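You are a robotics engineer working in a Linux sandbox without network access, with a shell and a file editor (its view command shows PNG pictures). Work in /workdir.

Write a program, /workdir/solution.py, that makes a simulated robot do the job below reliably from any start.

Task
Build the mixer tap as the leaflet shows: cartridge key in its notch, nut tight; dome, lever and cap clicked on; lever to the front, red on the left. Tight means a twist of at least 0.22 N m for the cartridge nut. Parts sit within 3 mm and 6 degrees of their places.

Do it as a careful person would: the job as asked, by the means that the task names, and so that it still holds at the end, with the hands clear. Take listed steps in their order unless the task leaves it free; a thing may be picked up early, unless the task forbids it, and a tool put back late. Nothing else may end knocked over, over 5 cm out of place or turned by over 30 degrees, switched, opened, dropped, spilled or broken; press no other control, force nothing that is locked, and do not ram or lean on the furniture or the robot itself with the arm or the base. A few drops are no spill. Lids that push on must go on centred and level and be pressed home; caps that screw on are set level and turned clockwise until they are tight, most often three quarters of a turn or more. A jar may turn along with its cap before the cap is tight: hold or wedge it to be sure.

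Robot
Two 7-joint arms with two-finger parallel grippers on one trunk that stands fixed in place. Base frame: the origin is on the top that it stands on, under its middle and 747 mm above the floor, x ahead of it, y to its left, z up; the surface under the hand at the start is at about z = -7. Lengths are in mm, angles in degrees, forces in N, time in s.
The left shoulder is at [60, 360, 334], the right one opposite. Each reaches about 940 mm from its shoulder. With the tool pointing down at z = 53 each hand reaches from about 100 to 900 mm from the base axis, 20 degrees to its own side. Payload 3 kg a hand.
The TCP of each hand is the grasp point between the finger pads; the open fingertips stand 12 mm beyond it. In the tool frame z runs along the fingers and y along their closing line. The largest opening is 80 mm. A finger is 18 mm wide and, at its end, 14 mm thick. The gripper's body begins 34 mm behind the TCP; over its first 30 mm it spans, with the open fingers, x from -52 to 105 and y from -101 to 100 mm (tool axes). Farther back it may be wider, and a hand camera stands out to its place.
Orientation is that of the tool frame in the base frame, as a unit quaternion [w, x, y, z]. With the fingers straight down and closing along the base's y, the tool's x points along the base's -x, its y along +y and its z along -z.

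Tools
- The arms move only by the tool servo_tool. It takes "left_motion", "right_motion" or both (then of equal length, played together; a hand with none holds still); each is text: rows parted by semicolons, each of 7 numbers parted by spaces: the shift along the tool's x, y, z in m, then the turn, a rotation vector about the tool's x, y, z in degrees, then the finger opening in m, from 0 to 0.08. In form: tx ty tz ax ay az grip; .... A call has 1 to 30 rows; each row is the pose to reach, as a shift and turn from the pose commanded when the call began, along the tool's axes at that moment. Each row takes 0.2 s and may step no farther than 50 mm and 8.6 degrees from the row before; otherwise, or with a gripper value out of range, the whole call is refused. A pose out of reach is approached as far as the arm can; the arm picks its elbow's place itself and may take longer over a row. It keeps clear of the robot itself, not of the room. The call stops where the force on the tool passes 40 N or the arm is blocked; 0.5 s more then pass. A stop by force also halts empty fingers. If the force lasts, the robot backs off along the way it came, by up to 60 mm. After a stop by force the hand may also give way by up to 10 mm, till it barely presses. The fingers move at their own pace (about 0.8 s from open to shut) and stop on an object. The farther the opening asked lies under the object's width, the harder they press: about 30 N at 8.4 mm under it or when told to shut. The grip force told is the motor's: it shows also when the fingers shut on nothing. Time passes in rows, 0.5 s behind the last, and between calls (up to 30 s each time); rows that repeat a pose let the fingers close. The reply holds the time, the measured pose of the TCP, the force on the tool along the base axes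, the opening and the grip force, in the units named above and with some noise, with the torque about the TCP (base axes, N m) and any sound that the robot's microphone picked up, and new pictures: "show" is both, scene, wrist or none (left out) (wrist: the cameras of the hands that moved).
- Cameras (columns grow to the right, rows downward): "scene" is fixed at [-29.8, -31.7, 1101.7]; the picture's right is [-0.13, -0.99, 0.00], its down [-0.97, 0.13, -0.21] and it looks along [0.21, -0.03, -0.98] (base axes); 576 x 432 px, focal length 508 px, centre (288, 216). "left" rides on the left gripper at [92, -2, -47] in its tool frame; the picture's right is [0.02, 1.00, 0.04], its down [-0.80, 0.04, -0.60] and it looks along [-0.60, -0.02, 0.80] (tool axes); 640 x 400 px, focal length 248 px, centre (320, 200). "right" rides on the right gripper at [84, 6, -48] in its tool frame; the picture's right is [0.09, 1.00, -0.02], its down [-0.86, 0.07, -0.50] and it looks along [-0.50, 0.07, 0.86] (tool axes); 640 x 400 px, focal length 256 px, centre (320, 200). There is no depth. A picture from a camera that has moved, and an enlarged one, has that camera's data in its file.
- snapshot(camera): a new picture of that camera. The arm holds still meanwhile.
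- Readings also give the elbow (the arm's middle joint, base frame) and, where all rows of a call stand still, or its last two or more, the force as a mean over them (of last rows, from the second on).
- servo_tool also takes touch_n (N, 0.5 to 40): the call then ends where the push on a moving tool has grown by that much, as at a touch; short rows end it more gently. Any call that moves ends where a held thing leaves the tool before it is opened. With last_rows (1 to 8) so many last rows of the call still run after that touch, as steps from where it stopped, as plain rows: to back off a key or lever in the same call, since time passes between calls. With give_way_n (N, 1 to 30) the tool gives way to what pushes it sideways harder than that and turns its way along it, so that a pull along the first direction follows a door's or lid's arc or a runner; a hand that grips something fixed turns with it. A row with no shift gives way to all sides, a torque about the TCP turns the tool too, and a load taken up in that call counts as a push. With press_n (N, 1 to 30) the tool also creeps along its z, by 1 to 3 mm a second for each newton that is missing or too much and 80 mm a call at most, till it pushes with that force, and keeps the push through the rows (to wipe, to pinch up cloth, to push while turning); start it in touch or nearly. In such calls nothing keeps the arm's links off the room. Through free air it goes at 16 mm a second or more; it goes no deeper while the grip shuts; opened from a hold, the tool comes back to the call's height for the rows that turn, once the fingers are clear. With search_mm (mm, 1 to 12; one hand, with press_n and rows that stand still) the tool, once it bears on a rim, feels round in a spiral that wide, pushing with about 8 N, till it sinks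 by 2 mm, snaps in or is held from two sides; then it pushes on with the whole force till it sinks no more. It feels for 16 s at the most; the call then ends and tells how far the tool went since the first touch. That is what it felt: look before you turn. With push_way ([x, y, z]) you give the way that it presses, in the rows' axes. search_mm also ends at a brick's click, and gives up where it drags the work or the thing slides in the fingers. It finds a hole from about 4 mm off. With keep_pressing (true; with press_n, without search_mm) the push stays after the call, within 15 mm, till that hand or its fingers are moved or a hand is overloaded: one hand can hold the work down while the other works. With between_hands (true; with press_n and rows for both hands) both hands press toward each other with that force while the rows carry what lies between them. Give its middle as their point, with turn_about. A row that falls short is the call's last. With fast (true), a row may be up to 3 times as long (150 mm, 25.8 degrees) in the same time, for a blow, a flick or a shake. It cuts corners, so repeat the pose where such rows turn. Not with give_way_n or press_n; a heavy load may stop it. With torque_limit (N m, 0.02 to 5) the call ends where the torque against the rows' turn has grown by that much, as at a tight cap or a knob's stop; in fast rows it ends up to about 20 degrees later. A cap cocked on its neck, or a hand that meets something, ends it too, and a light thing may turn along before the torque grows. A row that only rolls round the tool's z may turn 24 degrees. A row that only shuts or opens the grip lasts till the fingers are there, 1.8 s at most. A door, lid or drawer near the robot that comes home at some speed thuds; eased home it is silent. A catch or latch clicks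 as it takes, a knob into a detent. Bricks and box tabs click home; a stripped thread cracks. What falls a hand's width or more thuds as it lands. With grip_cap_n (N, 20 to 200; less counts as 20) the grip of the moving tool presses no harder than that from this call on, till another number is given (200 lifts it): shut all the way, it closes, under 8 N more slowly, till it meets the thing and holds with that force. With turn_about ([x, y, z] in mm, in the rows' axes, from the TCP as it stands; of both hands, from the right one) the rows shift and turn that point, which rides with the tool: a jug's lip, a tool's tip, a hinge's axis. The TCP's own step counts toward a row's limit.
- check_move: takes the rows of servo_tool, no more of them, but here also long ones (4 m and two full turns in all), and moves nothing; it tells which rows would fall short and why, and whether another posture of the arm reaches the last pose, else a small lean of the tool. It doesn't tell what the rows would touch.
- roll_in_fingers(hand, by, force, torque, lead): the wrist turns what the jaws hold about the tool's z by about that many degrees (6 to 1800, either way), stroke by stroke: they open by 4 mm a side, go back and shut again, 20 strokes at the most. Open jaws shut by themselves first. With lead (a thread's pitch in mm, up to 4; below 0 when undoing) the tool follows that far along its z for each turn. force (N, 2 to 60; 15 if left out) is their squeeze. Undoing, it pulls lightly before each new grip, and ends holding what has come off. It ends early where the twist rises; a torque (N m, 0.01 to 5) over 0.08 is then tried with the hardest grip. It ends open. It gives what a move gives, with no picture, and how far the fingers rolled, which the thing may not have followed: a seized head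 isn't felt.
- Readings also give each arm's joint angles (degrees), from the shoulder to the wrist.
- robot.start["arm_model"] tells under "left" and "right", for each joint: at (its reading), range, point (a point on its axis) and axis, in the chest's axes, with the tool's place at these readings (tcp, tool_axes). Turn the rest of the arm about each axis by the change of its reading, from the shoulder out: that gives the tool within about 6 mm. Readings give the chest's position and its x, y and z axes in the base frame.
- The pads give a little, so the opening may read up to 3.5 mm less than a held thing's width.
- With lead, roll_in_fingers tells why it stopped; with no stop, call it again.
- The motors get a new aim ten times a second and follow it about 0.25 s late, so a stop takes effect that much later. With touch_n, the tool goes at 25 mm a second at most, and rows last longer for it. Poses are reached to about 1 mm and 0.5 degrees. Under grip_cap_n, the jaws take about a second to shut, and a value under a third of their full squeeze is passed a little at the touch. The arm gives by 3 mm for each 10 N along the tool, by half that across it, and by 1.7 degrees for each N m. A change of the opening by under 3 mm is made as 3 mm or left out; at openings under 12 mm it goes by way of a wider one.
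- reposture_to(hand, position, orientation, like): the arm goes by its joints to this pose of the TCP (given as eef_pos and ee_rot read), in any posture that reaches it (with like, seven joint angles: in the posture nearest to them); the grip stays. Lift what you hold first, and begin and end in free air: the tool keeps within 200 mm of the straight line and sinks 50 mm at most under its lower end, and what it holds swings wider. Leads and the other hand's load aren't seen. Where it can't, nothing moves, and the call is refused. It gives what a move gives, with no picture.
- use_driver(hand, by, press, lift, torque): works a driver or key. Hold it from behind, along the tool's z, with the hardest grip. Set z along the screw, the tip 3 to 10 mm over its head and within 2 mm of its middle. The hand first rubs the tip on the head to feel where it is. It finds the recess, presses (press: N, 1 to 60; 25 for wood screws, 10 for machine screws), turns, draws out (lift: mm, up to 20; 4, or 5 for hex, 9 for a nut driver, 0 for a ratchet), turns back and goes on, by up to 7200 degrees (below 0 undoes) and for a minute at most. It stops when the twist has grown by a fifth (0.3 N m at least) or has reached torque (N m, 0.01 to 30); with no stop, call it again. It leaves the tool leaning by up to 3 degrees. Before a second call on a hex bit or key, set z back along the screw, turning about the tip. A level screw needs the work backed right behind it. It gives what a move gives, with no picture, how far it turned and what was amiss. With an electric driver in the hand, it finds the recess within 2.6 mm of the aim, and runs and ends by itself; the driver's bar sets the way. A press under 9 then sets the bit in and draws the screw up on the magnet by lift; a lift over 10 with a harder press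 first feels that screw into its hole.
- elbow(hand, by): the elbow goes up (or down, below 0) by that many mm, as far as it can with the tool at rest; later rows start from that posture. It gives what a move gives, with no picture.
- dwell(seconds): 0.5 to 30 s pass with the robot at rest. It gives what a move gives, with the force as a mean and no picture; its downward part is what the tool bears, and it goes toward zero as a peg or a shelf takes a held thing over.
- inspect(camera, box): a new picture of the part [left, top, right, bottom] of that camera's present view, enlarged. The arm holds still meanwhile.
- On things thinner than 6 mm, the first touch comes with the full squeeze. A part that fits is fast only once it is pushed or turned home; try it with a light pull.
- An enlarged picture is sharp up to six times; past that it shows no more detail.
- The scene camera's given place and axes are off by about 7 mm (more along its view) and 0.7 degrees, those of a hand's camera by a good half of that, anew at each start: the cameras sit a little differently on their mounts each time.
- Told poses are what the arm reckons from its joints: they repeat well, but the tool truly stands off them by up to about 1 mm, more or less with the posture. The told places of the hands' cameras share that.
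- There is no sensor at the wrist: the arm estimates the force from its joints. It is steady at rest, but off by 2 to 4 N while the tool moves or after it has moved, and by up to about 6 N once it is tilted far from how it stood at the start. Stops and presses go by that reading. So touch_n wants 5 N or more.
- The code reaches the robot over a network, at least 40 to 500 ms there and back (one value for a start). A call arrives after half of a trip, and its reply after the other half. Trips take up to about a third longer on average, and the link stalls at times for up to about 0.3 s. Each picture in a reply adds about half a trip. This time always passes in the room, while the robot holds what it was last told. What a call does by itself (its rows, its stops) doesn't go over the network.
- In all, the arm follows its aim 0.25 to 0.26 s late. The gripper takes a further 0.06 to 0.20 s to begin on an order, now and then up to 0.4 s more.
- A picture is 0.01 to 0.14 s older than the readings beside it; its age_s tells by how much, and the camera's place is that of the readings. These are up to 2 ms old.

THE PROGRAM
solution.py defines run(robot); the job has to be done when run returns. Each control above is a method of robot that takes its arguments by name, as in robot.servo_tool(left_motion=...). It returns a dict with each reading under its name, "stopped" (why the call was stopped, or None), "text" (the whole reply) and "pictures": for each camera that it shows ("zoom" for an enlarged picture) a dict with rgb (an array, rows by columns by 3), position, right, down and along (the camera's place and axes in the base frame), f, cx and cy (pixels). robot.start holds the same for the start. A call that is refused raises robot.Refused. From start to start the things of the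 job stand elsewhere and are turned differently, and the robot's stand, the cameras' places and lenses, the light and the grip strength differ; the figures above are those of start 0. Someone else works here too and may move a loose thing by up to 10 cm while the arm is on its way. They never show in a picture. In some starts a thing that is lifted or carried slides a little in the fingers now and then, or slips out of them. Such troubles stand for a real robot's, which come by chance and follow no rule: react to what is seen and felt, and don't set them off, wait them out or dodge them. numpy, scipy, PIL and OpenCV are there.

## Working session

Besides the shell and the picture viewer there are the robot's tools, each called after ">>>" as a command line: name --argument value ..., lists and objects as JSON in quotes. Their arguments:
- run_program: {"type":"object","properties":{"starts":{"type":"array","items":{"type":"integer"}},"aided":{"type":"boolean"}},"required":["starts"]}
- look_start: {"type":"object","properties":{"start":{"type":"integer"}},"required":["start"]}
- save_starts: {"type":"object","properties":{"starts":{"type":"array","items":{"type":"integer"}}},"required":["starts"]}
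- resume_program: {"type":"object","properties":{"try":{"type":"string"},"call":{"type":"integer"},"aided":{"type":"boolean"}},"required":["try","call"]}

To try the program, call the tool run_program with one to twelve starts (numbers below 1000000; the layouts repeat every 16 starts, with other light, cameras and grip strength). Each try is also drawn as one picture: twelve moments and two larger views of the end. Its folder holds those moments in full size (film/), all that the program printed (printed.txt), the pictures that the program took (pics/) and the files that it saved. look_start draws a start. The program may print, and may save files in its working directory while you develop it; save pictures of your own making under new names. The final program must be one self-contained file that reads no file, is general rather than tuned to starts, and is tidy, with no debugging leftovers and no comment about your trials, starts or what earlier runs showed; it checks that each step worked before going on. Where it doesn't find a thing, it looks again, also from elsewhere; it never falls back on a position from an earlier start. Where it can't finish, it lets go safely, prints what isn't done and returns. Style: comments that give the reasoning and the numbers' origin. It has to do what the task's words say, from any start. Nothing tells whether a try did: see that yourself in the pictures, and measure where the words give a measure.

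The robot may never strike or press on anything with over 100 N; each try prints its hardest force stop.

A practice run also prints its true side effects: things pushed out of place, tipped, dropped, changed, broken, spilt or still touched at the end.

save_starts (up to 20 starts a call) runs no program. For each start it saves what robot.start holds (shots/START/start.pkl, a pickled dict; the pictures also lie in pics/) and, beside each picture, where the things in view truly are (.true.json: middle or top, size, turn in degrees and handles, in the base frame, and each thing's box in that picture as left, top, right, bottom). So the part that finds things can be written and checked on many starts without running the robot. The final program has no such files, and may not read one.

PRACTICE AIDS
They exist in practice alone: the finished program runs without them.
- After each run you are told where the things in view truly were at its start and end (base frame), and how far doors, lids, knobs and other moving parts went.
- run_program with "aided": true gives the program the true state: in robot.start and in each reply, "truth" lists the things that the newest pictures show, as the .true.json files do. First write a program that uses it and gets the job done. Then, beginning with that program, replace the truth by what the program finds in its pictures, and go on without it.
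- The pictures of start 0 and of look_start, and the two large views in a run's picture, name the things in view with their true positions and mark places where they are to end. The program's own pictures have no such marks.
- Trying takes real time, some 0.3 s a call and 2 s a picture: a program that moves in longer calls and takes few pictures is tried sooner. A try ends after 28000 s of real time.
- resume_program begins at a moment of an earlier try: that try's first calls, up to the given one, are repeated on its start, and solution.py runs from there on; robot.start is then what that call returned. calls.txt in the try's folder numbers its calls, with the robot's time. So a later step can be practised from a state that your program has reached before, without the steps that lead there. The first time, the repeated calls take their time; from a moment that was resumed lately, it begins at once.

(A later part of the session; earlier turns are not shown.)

```bash
cd /workdir && ls && wc -l src/*
```

```text
bak
dev
pics
runs
shots
solution.py
src
start0
   86 src/1_head.py
  126 src/2_shapes.py
  347 src/3_vision.py
  269 src/4_survey.py
  290 src/5_arm.py
  285 src/6_bench.py
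  553 src/7_job.py
 1956 total
```

```bash
cd /workdir && cat src/1_head.py src/2_shapes.py src/3_vision.py
```

```text
"""Builds the mixer tap of the leaflet with a two-armed robot.

Each hand first calibrates its camera on its own finger pads. The table is then surveyed from
above, and the nine parts are fitted in the leaflet's order. Every part is measured by matching
a model of its edges to close pictures: before the grip, in the hand, and again in its seat.

Lengths are in mm, angles in degrees, forces in N. Poses are 4 x 4 matrices in the base frame.
"""
import contextlib
import functools
import itertools
import re
from dataclasses import dataclass, field, replace

import cv2
import numpy as np
from scipy.ndimage import maximum_filter1d
from scipy.spatial.transform import Rotation


# --------------------------------------------------------------------------------------------
# Poses
# --------------------------------------------------------------------------------------------

def shift(x=0.0, y=0.0, z=0.0):
    pose = np.eye(4)
    pose[:3, 3] = x, y, z
    return pose


def turn(x=0.0, y=0.0, z=0.0):
    """The turn by a rotation vector."""
    pose = np.eye(4)
    pose[:3, :3] = cv2.Rodrigues(np.radians([float(x), float(y), float(z)]))[0]
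    return pose


def placed(pose, position):
    """The same orientation at another position."""
    pose = pose.copy()
    pose[:3, 3] = position
    return pose


def raised(pose, by):
    return shift(z=by) @ pose


def inverse(pose):
    return np.linalg.inv(pose)


def apply(pose, points):
    return np.asarray(points, float) @ pose[:3, :3].T + pose[:3, 3]


def rotation_vector(pose):
    return Rotation.from_matrix(pose[:3, :3]).as_rotvec(degrees=True)


def unit(vectors):
    return vectors / (np.linalg.norm(vectors, axis=-1, keepdims=True) + 1e-12)


def heading(vector):
    return float(np.degrees(np.arctan2(vector[1], vector[0])))


def wrap(angle):
    return (angle + 180.0) % 360.0 - 180.0


def lean(pose):
    """The angle between a pose's z axis and the vertical."""
    return float(np.degrees(np.arccos(np.clip(pose[2, 2], -1.0, 1.0))))


def gap(a, b):
    """The distance between two poses as seen from above."""
    return float(np.linalg.norm(a[:2, 3] - b[:2, 3]))


class Trouble(Exception):
    """A step didn't work out; it may be tried again."""


# --------------------------------------------------------------------------------------------
# The parts' shapes
# --------------------------------------------------------------------------------------------

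def around(radius, z, count=16, start=0.0, end=360.0):
    """Points on a level arc."""
    angles = np.radians(start + (np.arange(count) + 0.5) * (end - start) / count)
    return np.c_[radius * np.cos(angles), radius * np.sin(angles), np.full(count, float(z))]


def between(a, b, count=8):
    return np.linspace(np.array(a, float), np.array(b, float), count)


def mirrored(*lines):
    """Lines together with their images across the plane y = 0."""
    return [(np.multiply(a, (1, s, 1)), np.multiply(b, (1, s, 1)))
            for a, b in lines for s in (1, -1)]


@dataclass
class Shape:
    """What shows of a part. Its origin is the middle of its main top face, z is its axis and x
    points to its one-sided feature (notch, tube, key, handle, red half).

    The sizes were triangulated from close pictures. All parts of a kit share one scale, which
    is measured on the tap's body.
    """
    height: float                                  # from its foot up to the origin
    circles: list                                  # edges: (radius, z), the two plainest first
    solids: list                                   # (inner radius, outer radius, bottom, top)
    colours: list                                  # (name, points), the same all round
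    lines: list = field(default_factory=list)      # straight edges: (end, end)
    rods: list = field(default_factory=list)       # cylinders seen in outline: (end, end, radius)
    marks: list = field(default_factory=list)      # (name, points) that tell where x points
    limb: list = field(default_factory=list)       # balls (middle, radius) round what sticks out


SHAPES = {
    'base': Shape(
        height=31.0,
        circles=[],
        solids=[(0, 21.0, 0.0, 65.0)],
        colours=[('white', around(36.0, 0.0))],
        lines=mirrored(((49.2, 5, -1), (49.2, 65, -1)), ((-49.2, 5, -1), (-49.2, 65, -1)),
                       ((-40, 73.8, -1), (40, 73.8, -1))),
        marks=[('white', np.r_[between((-38, 64, 0), (38, 64, 0)), between((-38, -64, 0), (38, -64, 0))])]),
    'body': Shape(
        height=96.3,
        circles=[(20.7, -1.0), (17.7, -1.1), (20.0, 0.0), (18.8, 0.0)],
        solids=[(17.7, 20.7, -60.0, -0.5)],
        colours=[('reddish', around(12.0, 0.0)), ('reddish', around(19.3, 0.0)),
                 ('white', around(36.0, -65.0))],
        lines=mirrored(((17.4, 3.5, -1.5), (17.4, 3.5, -11.0)),
                       ((18.3, 3.5, 0.0), (19.9, 3.5, 0.0))),
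        rods=[((0, 0, -3), (0, 0, -55), 20.7)]),
    'ring': Shape(
        height=6.2,
        circles=[(25.7, 0.0), (21.15, -1.1), (25.7, -6.2), (21.15, -5.1)],
        solids=[(21.15, 25.7, -6.2, 0.0)],
        colours=[('white', around(23.7, 0.0)), ('lit', around(8.0, 0.0)),
                 ('ground', around(32.0, -6.0))]),
    'spout': Shape(
        height=35.5,
        circles=[(25.65, 0.0), (21.2, -1.2), (22.05, 0.0), (21.15, -34.3)],
        solids=[(21.15, 25.65, -35.5, 0.0)],
        colours=[('other', around(23.8, 0.0)), ('ground', around(32.0, 0.0)),
                 ('ground', around(15.0, 0.0))],
        rods=[((38, 0, -16.9), (92, 0, 5.8), 8.8)],
        marks=[('grey', between((40, 0, -14), (72, 0, -1))), ('grey', between((78, 0, 2), (110, 0, 10))),
               ('ground', np.r_[between((45, 15, -14), (110, 15, 8)),
                                between((45, -15, -14), (110, -15, 8))])],
        limb=[((35, 0, -18), 11), ((50, 0, -12), 11), ((65, 0, -6), 11), ((80, 0, 1), 11),
              ((95, 0, 7), 11), ((110, 0, 6), 12), ((121, 0, -2), 12), ((122, 0, -12), 12)]),
    'cartridge': Shape(
        height=33.8,
        circles=[(17.3, 0.0), (11.4, 12.8), (17.45, -21.3), (17.45, -26.7), (17.2, -33.3)],
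        solids=[(0, 17.3, -33.8, 0.0), (0, 11.4, 0.0, 12.8), (0, 6.0, 12.8, 30.0)],
        colours=[('blue', around(14.6, 0.0)), ('white', around(9.0, 12.8))],
        lines=mirrored(((15.9, 2.6, 0), (20.3, 2.6, 0)), ((20.7, 0.2, 0), (20.7, 2.2, 0)),
                       ((15.5, 0.2, 0), (15.5, 2.2, 0))),
        rods=[((0, 0, -2), (0, 0, -31), 17.3)],
        marks=[('warm', around(1.3, 0.0, 6) + (18.1, 0, 0))]),
    'nut': Shape(
        height=17.7,
        circles=[(23.3, 0.0), (12.15, -1.2), (12.95, 0.0), (12.15, -3.0), (23.3, -17.7)],
        solids=[(12.15, 23.3, -3.0, 0.0), (21.0, 23.3, -17.7, -2.0)],
        colours=[('reddish', around(15.0, 0.0)), ('reddish', around(21.0, 0.0)),
                 ('ground', around(31.0, -17.0))]),
    'stop': Shape(
        height=7.8,
        circles=[(16.3, 0.0), (11.8, -0.9), (12.6, 0.0), (16.3, -7.8), (11.8, -6.8)],
        solids=[(11.8, 16.3, -7.8, 0.0)],
        colours=[('red', around(14.3, 0.0))]),
    'dome': Shape(
        height=27.3,
        circles=[(17.1, 0.0), (17.1, -10.0), (26.6, -27.3)],
        solids=[(17.1, 21.5, -10.0, 0.0), (21.0, 25.0, -10.0, -4.0), (23.6, 26.6, -27.3, -8.0)],
        colours=[('grey', around(19.5, 0.0)), ('ground', around(34.0, -27.0))],
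        rods=[((0, 0, -11), (0, 0, -26), 26.6)]),
    'lever': Shape(
        height=27.1,
        circles=[(19.2, 0.0), (9.2, -0.8), (10.2, 0.0), (22.7, -4.0)],
        solids=[(9.2, 19.2, -8.0, 0.0), (9.2, 22.7, -27.1, -4.0)],
        colours=[('grey', around(14.5, 0.0)), ('ground', around(31.0, -27.0, 12, 50, 310))],
        lines=mirrored(((28, 11.35, -3.1), (82, 8.5, 3.5)), ((87.9, 0.5, 3.5), (87.9, 5, 3.5))),
        marks=[('grey', between((30, 4, -2), (82, 4, 4))),
               ('grey', between((30, -4, -2), (82, -4, 4)))],
        limb=[((32, 0, -4), 12), ((48, 0, -2), 11.5), ((64, 0, 0), 11), ((79, 0, 1), 10.5)]),
    'cap': Shape(
        height=13.0,
        circles=[(7.6, 0.0), (8.6, -0.3), (8.8, -12.2)],
        solids=[(0, 8.8, -13.0, 0.0)],
        colours=[('other', around(4.5, 0.0)), ('ground', around(15.0, -13.0))],
        lines=mirrored(((0, 0.4, 0), (0, 6.8, 0))),
        rods=[((0, 0, -1.5), (0, 0, -11.5), 8.8)],
        marks=[('reddish', around(4.5, 0.0, 12, -85, 85)), ('bluish', around(4.5, 0.0, 12, 95, 265))]),
}

# A finger pad's plainest edges in the tool frame, with y counted from its gripping face: its
# two seams with the light finger, its upper rear edge, and the outline of its rounded tip.
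PAD_EDGES = [((8.75, 9.42, -4.0), (8.75, 9.42, 8.5)), ((-7.5, 8.03, -5.5), (7.5, 8.03, -5.5)),
             ((-8.75, 0.8, -5.13), (-8.75, 7.4, -5.13)), ((7.7, 1.5, 10.96), (7.7, 8.6, 10.96))]
TIP = 12.0  # the fingertips beyond the TCP


# --------------------------------------------------------------------------------------------
# Pictures, and matching shapes to them
# --------------------------------------------------------------------------------------------

SEEN = 0.5  # the share of a shape's edges that has to be found; chance gives 0.2 to 0.4


def ramp(value, low, high):
    return np.clip((value - low) / (high - low), 0.0, 1.0)


def sample(image, pixels):
    """An image's values between its pixels; zero outside of it."""
    flat = pixels.reshape(-1, 2).astype(np.float32)
    table = np.resize(flat, (-(-len(flat) // 512), 512, 2))  # remap wants short rows
    values = cv2.remap(image, table, None, cv2.INTER_LINEAR).reshape(table.size // 2, -1)
    return values[:len(flat)].reshape(*pixels.shape[:-1], values.shape[1])


def slopes_of(image):
    return [cv2.Sobel(image, -1, *order, scale=1 / 8) for order in ((1, 0), (0, 1))]


def chroma(rgb):
    """Red and blue against green, as logarithms: shade and exposure hardly change them."""
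    return np.log((rgb[..., ::2] + 8.0) / (rgb[..., 1:2] + 8.0))


class View:
    """A picture from a hand's camera, with the poses of the camera and of the fingers."""

    def __init__(self, rgb, focal, centre, camera, tool, opening, palette):
        self.image = cv2.GaussianBlur(rgb.astype(np.float32), (0, 0), 0.9)
        self.size = np.array(rgb.shape[1::-1])
        self.focal, self.centre = focal, np.array(centre) - 0.5
        self.camera, self.eye = camera, camera[:3, 3]
        self.tool, self.opening, self.palette = tool, opening, palette
        self.slopes = slopes_of(self.image)
        self.kept = {}

    def grain(self, blur):
        if blur not in self.kept:
            self.kept[blur] = grain(*self.slopes, blur)
        return self.kept[blur]

    def painted(self, name):
        """How well each pixel has that colour, from 0 to 1."""
        if name not in self.kept:
            self.kept[name] = (255 * self.palette.rate(name, self.image)).astype(np.uint8)
        return self.kept[name] / np.float32(255)

    def moved(self, motion):
        """Takes the view into another frame."""
        self.camera, self.tool = motion @ self.camera, motion @ self.tool
        self.eye = self.camera[:3, 3]
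        return self

    def project(self, points):
        local = (points - self.eye) @ self.camera[:3, :3]
        return self.centre + self.focal * local[..., :2] / np.maximum(local[..., 2:], 1.0)

    def pixel_size(self, point):
        return max((point - self.eye) @ self.camera[:3, 2], 1.0) / self.focal

    def on_level(self, points, z):
        """Where the lines of sight through these points meet a level plane."""
        rays = points - self.eye
        return self.eye + rays * (z - self.eye[2]) / rays[..., 2:]

    def trace(self, points, tangents):
        """The pixels of points on edges, and the normals of the edges there."""
        pixels = self.project(points)
        along = unit(self.project(points + 0.01 * tangents) - pixels)
        return pixels, along[..., ::-1] * (1, -1)

    def covers(self, points):
        pixels = self.project(points)
        return np.all((pixels > 3) & (pixels < self.size - 4), axis=-1)

    def shows(self, points):
        """Which points lie in the picture and not behind a finger."""
        inside = self.covers(points)
        local, eye = apply(inverse(self.tool), points), apply(inverse(self.tool), self.eye)
        for x in (-9.5, -5.0, 0.0, 5.0, 9.5):
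            part = (x - eye[0]) / (local[..., :1] - eye[0] + 1e-9)
            crossing = eye + part * (local - eye)
            y, z = abs(crossing[..., 1]) - self.opening / 2, crossing[..., 2]
            slant = np.clip(-0.65 * (z + 6), 0, 12)  # above the pad the finger bends outward
            finger = np.where(z > -6.3, (y > -1) & (y < 15), (y > 6.5) & (y < 17 + slant))
            inside &= ~(finger & (z < TIP + 1) & (part[..., 0] > 0) & (part[..., 0] < 1.01))
        return inside

    def clear(self):
        """The pixels that look past the fingers."""
        pixels = np.mgrid[1.5:self.size[0]:4, 1.5:self.size[1]:4].T
        rays = np.dstack([(pixels - self.centre) / self.focal, np.ones(pixels.shape[:2])])
        return cv2.resize(self.shows(apply(self.camera, 500 * rays)).astype(np.float32), self.size)

    def colour(self, name, points):
        """How well the colours at these points fit a name, from 0 to 1."""
        return self.palette.rate(name, sample(self.image, self.project(points)))


class Palette:
    """Names for colours under one camera's cast."""

    def __init__(self, view):
        """Takes white from the fingers' light sides, and the top's green from the bulk of it."""
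        sides = np.array([(9, side * (view.opening / 2 + 12), z)
                          for side in (1, -1) for z in range(-4, 8)])
        white = sample(view.image, view.project(apply(view.tool, sides)))
        self.white = np.median(chroma(white), axis=0)
        top = np.mgrid[150:450:10, -400:400:10, 0:1].reshape(3, -1).T
        top = sample(view.image, view.project(top[view.shows(top)]))
        self.green = np.median(chroma(top), axis=0) - self.white
        self.brightness = np.median(top[:, 1])

    def rate(self, name, rgb):
        """How well colours fit a name, from 0 to 1."""
        tint = chroma(rgb) - self.white
        red, blue = np.moveaxis(tint, -1, 0)
        # The top's green deepens in shadows. No part is green, save where chrome mirrors it.
        depth = np.clip(tint @ self.green / (self.green @ self.green), 0.9, 2.0)
        off = np.linalg.norm(tint - depth[..., None] * self.green, axis=-1) / depth
        other = ramp(off / np.linalg.norm(self.green), 0.3, 0.6)
        light = rgb[..., 1] / self.brightness
        warm = ramp(red - blue, 0.12, 0.3) * ramp(red + blue, 0.3, 0.1)  # brass, copper, wood
        return {
            'green': lambda: 1 - other,
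            'other': lambda: other,
            'warm': lambda: warm,
            'ground': lambda: np.maximum(1 - other, warm),
            'lit': lambda: np.maximum(1 - other, warm) * ramp(light, 0.5, 0.8),
            'grey': lambda: other * ramp(np.hypot(red, blue), 0.32, 0.2),
            'white': lambda: other * ramp(np.hypot(red, blue), 0.22, 0.12) * ramp(light, 0.55, 0.85),
            'red': lambda: ramp(red, 0.08, 0.3) * ramp(red + blue, 0.03, 0.2),
            'blue': lambda: ramp(blue, 0.03, 0.15) * ramp(red, 0.1, -0.05),
            # Glare leaves little of a colour, but it still tells the redder from the bluer.
            'reddish': lambda: 0.5 + 0.5 * np.tanh((red - blue) / 0.1),
            'bluish': lambda: 0.5 - 0.5 * np.tanh((red - blue) / 0.1),
        }[name]()


def grain(slope_x, slope_y, blur, floor=2.5):
    """The direction of the edges at each pixel as (cos, sin) of twice its angle, so that light
    to dark and dark to light count alike. Slopes under the floor are taken for noise."""
    xx, yy, xy = (np.einsum('ijk,ijk->ij', a, b) for a, b in
                  ((slope_x, slope_x), (slope_y, slope_y), (slope_x, slope_y)))
    power = xx + yy
    # Dividing by the strongest slope nearby keeps strong edges as narrow as weak ones.
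    norm = cv2.dilate(power, np.ones((5, 5), np.uint8)) + np.float32(3 * floor ** 2)
    field_ = np.dstack([(xx - yy) / norm, 2 * xy / norm])
    return cv2.GaussianBlur(field_, (0, 0), blur) * np.float32(np.hypot(1.0, blur / 0.8))


def doubled(normals):
    x, y = normals[..., 0], normals[..., 1]
    return np.stack([x * x - y * y, 2 * x * y], axis=-1)


def along_lines(lines, spacing):
    """Points and tangents along straight edges."""
    points, tangents = [np.zeros((0, 3))], [np.zeros((0, 3))]
    for a, b in lines:
        count = int(np.clip(np.linalg.norm(np.subtract(b, a)) / spacing, 4, 24))
        points.append(between(a, b, count))
        tangents.append(np.tile(unit(np.subtract(b, a)), (count, 1)))
    return np.vstack(points), np.vstack(tangents)


class Model:
    """A shape at the kit's scale. `screens` are what may hide it."""

    def __init__(self, kind, scale, screens=(), round_only=False):
        self.kind, self.shape, self.scale = kind, SHAPES[kind], scale
        self.screens, self.round_only = screens, round_only
        self.height = scale * self.shape.height
        self.radius = scale * max(solid[1] for solid in self.shape.solids)
        self.reach = max([self.radius] + [scale * (ball[0] + r) for ball, r in self.shape.limb])

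    def world(self, pose, points):
        return apply(pose, self.scale * np.asarray(points, float))

    def hides(self, pose, eye, points):
        local, eye = (apply(inverse(pose), p) / self.scale for p in (points, eye))
        steps = np.r_[0:12:1.0, 12:70:2.0]
        way = local[:, None] + unit(eye - local)[:, None] * steps[:, None]
        radius, z = np.hypot(way[..., 0], way[..., 1]), way[..., 2]
        hidden = np.zeros(len(points), bool)
        for inner, outer, bottom, top in self.shape.solids:
            hidden |= np.any((radius > inner + 0.4 * (inner > 0)) & (radius < outer - 0.2)
                             & (z > bottom + 0.1) & (z < top - 0.5), axis=1)
        return hidden

    def visible(self, view, pose, points):
        seen = view.shows(points) & ~self.hides(pose, view.eye, points)
        for screen in self.screens:
            seen &= ~screen.hides(view.eye, points)
        return seen

    def straight_edges(self, view, pose):
        """Points and tangents, in the shape's frame, of its lines and of its rods' outlines."""
        eye = apply(inverse(pose), view.eye) / self.scale
        lines = [] if self.round_only else list(self.shape.lines)
        for a, b, radius in self.shape.rods:
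            if not (self.round_only and a[0]):
                aside = radius * unit(np.cross(np.subtract(b, a), eye - a))
                lines += [(a + aside, b + aside), (a - aside, b - aside)]
        return along_lines(lines, 1.5)

    def edges(self, view, pose):
        """Points and tangents of the edges that this view shows."""
        points, tangents = ([part] for part in self.straight_edges(view, pose))
        for radius, z in self.shape.circles:
            points.append(around(radius, z, 60))
            tangents.append(around(1.0, 0.0, 60, 90, 450))
        points = self.world(pose, np.vstack(points))
        seen = self.visible(view, pose, points)
        return points[seen], np.vstack(tangents)[seen] @ pose[:3, :3].T

    def colour_fit(self, view, pose, patches):
        """How well the patches that show have their colours; None if none shows."""
        rates = []
        for name, points in patches:
            points = self.world(pose, points)
            seen = self.visible(view, pose, points)
            if seen.any():
                rates.append(view.colour(name, points[seen]).mean())
        return float(np.prod(0.2 + 0.8 * np.array(rates))) if rates else None


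class Pads:
    """The two finger pads as a model, with the tool frame for its own."""

    @staticmethod
    def edges(view, pose):
        out = np.array([0, view.opening / 2, 0])
        points, tangents = along_lines(mirrored(*[(a + out, b + out) for a, b in PAD_EDGES]), 0.6)
        points = apply(pose, points)
        seen = view.covers(points)
        return points[seen], tangents[seen] @ pose[:3, :3].T


def nearest_edges(view, pixels, normals, reach):
    """For each pixel, the offset along its normal to the likeliest edge, and if there is one."""
    offsets = np.linspace(-reach - 1, reach + 1, 2 * int(np.ceil(2 * reach)) + 5)
    way = pixels[:, None] + offsets[:, None] * normals[:, None]
    slope_x, slope_y = (sample(slope, way) for slope in view.slopes)
    nx, ny = normals[:, None, :1], normals[:, None, 1:]
    across = np.linalg.norm(slope_x * nx + slope_y * ny, axis=-1)
    along = np.linalg.norm(slope_x * ny - slope_y * nx, axis=-1)[:, 1:-1]
    before, here, after = across[:, :-2], across[:, 1:-1], across[:, 2:]
    peaks = (here > before) & (here >= after) & (here > 2.5) & (here > 2 * along)
    merit = peaks * np.sqrt(np.minimum(here, 16)) * np.exp(-(offsets[1:-1] / reach) ** 2)
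    best = np.arange(len(pixels)), merit.argmax(axis=1)
    bend = np.minimum(before[best] - 2 * here[best] + after[best], -1e-6)
    finer = np.clip(0.5 * (before[best] - after[best]) / bend, -1, 1) * (offsets[1] - offsets[0])
    return offsets[1:-1][best[1]] + finer, peaks[best] * ramp(here[best], 2.0, 6.0)


def refine(views, model, pose, slack, reaches=(1.4, 0.9, 0.5, 0.35, 0.35), anchor=None,
           axes=np.eye(3)):
    """Moves a model's edges onto the pictures' edges by robust least squares.

    `slack` is how far the pose may be off the anchor, along and about the given axes.
    Returns the pose and the share of the model's edges that were found in place.
    """
    anchor = pose if anchor is None else anchor
    hold = 1 / np.maximum(slack, 1e-3) ** 2
    share = 0.0
    for reach in reaches:
        off = np.r_[(pose - anchor)[:3, 3] @ axes, rotation_vector(pose @ inverse(anchor)) @ axes]
        matrix, vector = np.diag(hold), -hold * off
        found, count = 0.0, 0
        for view in views:
            points, tangents = model.edges(view, pose)
            if not len(points):
                continue
            size = view.pixel_size(pose[:3, 3])
            pixels, normals = view.trace(points, tangents)
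            offsets, trust = nearest_edges(view, pixels, normals, max(reach / size, 1.5))
            motions = [axis + 0 * points for axis in axes.T]
            motions += [np.radians(np.cross(axis, points - pose[:3, 3])) for axis in axes.T]
            slopes = np.stack([np.sum((view.project(points + 0.01 * m) - pixels) * normals, 1)
                               for m in motions], axis=1) * 100
            # Neighbouring points err alike, so each counts as if it were good to 0.4 mm only.
            weights = trust / (1 + (offsets / max(0.4 * reach / size, 0.7)) ** 2) * (size / 0.4) ** 2
            matrix += slopes.T @ (slopes * weights[:, None])
            vector += slopes.T @ (offsets * weights)
            found += np.sum(trust * (abs(offsets) < max(0.25 / size, 0.8)))
            count += len(points)
        step = axes @ np.linalg.solve(matrix, vector).reshape(2, 3).T
        pose = placed(turn(*step[:, 1]) @ pose, pose[:3, 3] + step[:, 0])
        share = found / max(count, 40)
    return pose, share


def agreement(view, points, tangents, shifts, tolerance):
    """For each shift of some edges, the share of them that runs along edges of the picture."""
    if not len(points):
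        return np.zeros(len(shifts))
    blur = np.clip(tolerance / view.pixel_size(points[0]), 0.7, 11)
    seen = sample(view.grain(1.4 ** round(np.log(blur) / np.log(1.4))),
                  view.project(points + shifts[:, None]))
    agree = np.einsum('ijk,jk->ij', seen, doubled(view.trace(points, tangents)[1]))
    return np.minimum(agree, 1.0).sum(axis=1) / max(len(points), 20)


def match(views, model, guesses, span, slack, step=0.8, keep=4, axes=np.eye(3)):
    """The best fit of a model near any of the guessed poses; `span` is how far to look along
    the axes. Returns what `refine` returns."""
    grids = [np.arange(-(s // step), s // step + 1) * step for s in span]
    shifts = np.stack(np.meshgrid(*grids), -1).reshape(-1, 3) @ axes.T
    scores = np.array([sum(agreement(view, *(part[::2] for part in model.edges(view, guess)),
                                     shifts, step / 2) for view in views) for guess in guesses])
    fits = []
    for _ in range(keep):
        i, j = np.unravel_index(scores.argmax(), scores.shape)
        start = placed(guesses[i], guesses[i][:3, 3] + shifts[j])
        fits.append(refine(views, model, start, slack, anchor=guesses[i], axes=axes))
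        scores[i, np.linalg.norm(shifts - shifts[j], axis=1) < 2.5] = -np.inf
    return max(fits, key=lambda fit: fit[1])


def turned(pose, span=180):
    """A pose turned about its own z in small steps, up to that far either way."""
    return [pose @ turn(z=yaw) for yaw in range(-span, span + 1, 2)]


def best_turn(views, model, guesses):
    """The guess at which a part's one-sided feature fits best, and how well, from 0 to 1."""
    def merit(pose):
        rates = []
        for view in views:
            colour = model.colour_fit(view, pose, model.shape.marks)
            points, tangents = model.straight_edges(view, pose)
            points = model.world(pose, points)
            seen = model.visible(view, pose, points)
            edges = agreement(view, points[seen], tangents[seen] @ pose[:3, :3].T,
                              np.zeros((1, 3)), 0.02 * model.reach)[0]
            if colour is not None or seen.any():
                rates.append(edges if colour is None else (colour + edges) / 2)
        return np.mean(rates) if rates else 0.0
    return max(((pose, merit(pose)) for pose in guesses), key=lambda fit: fit[1])
```

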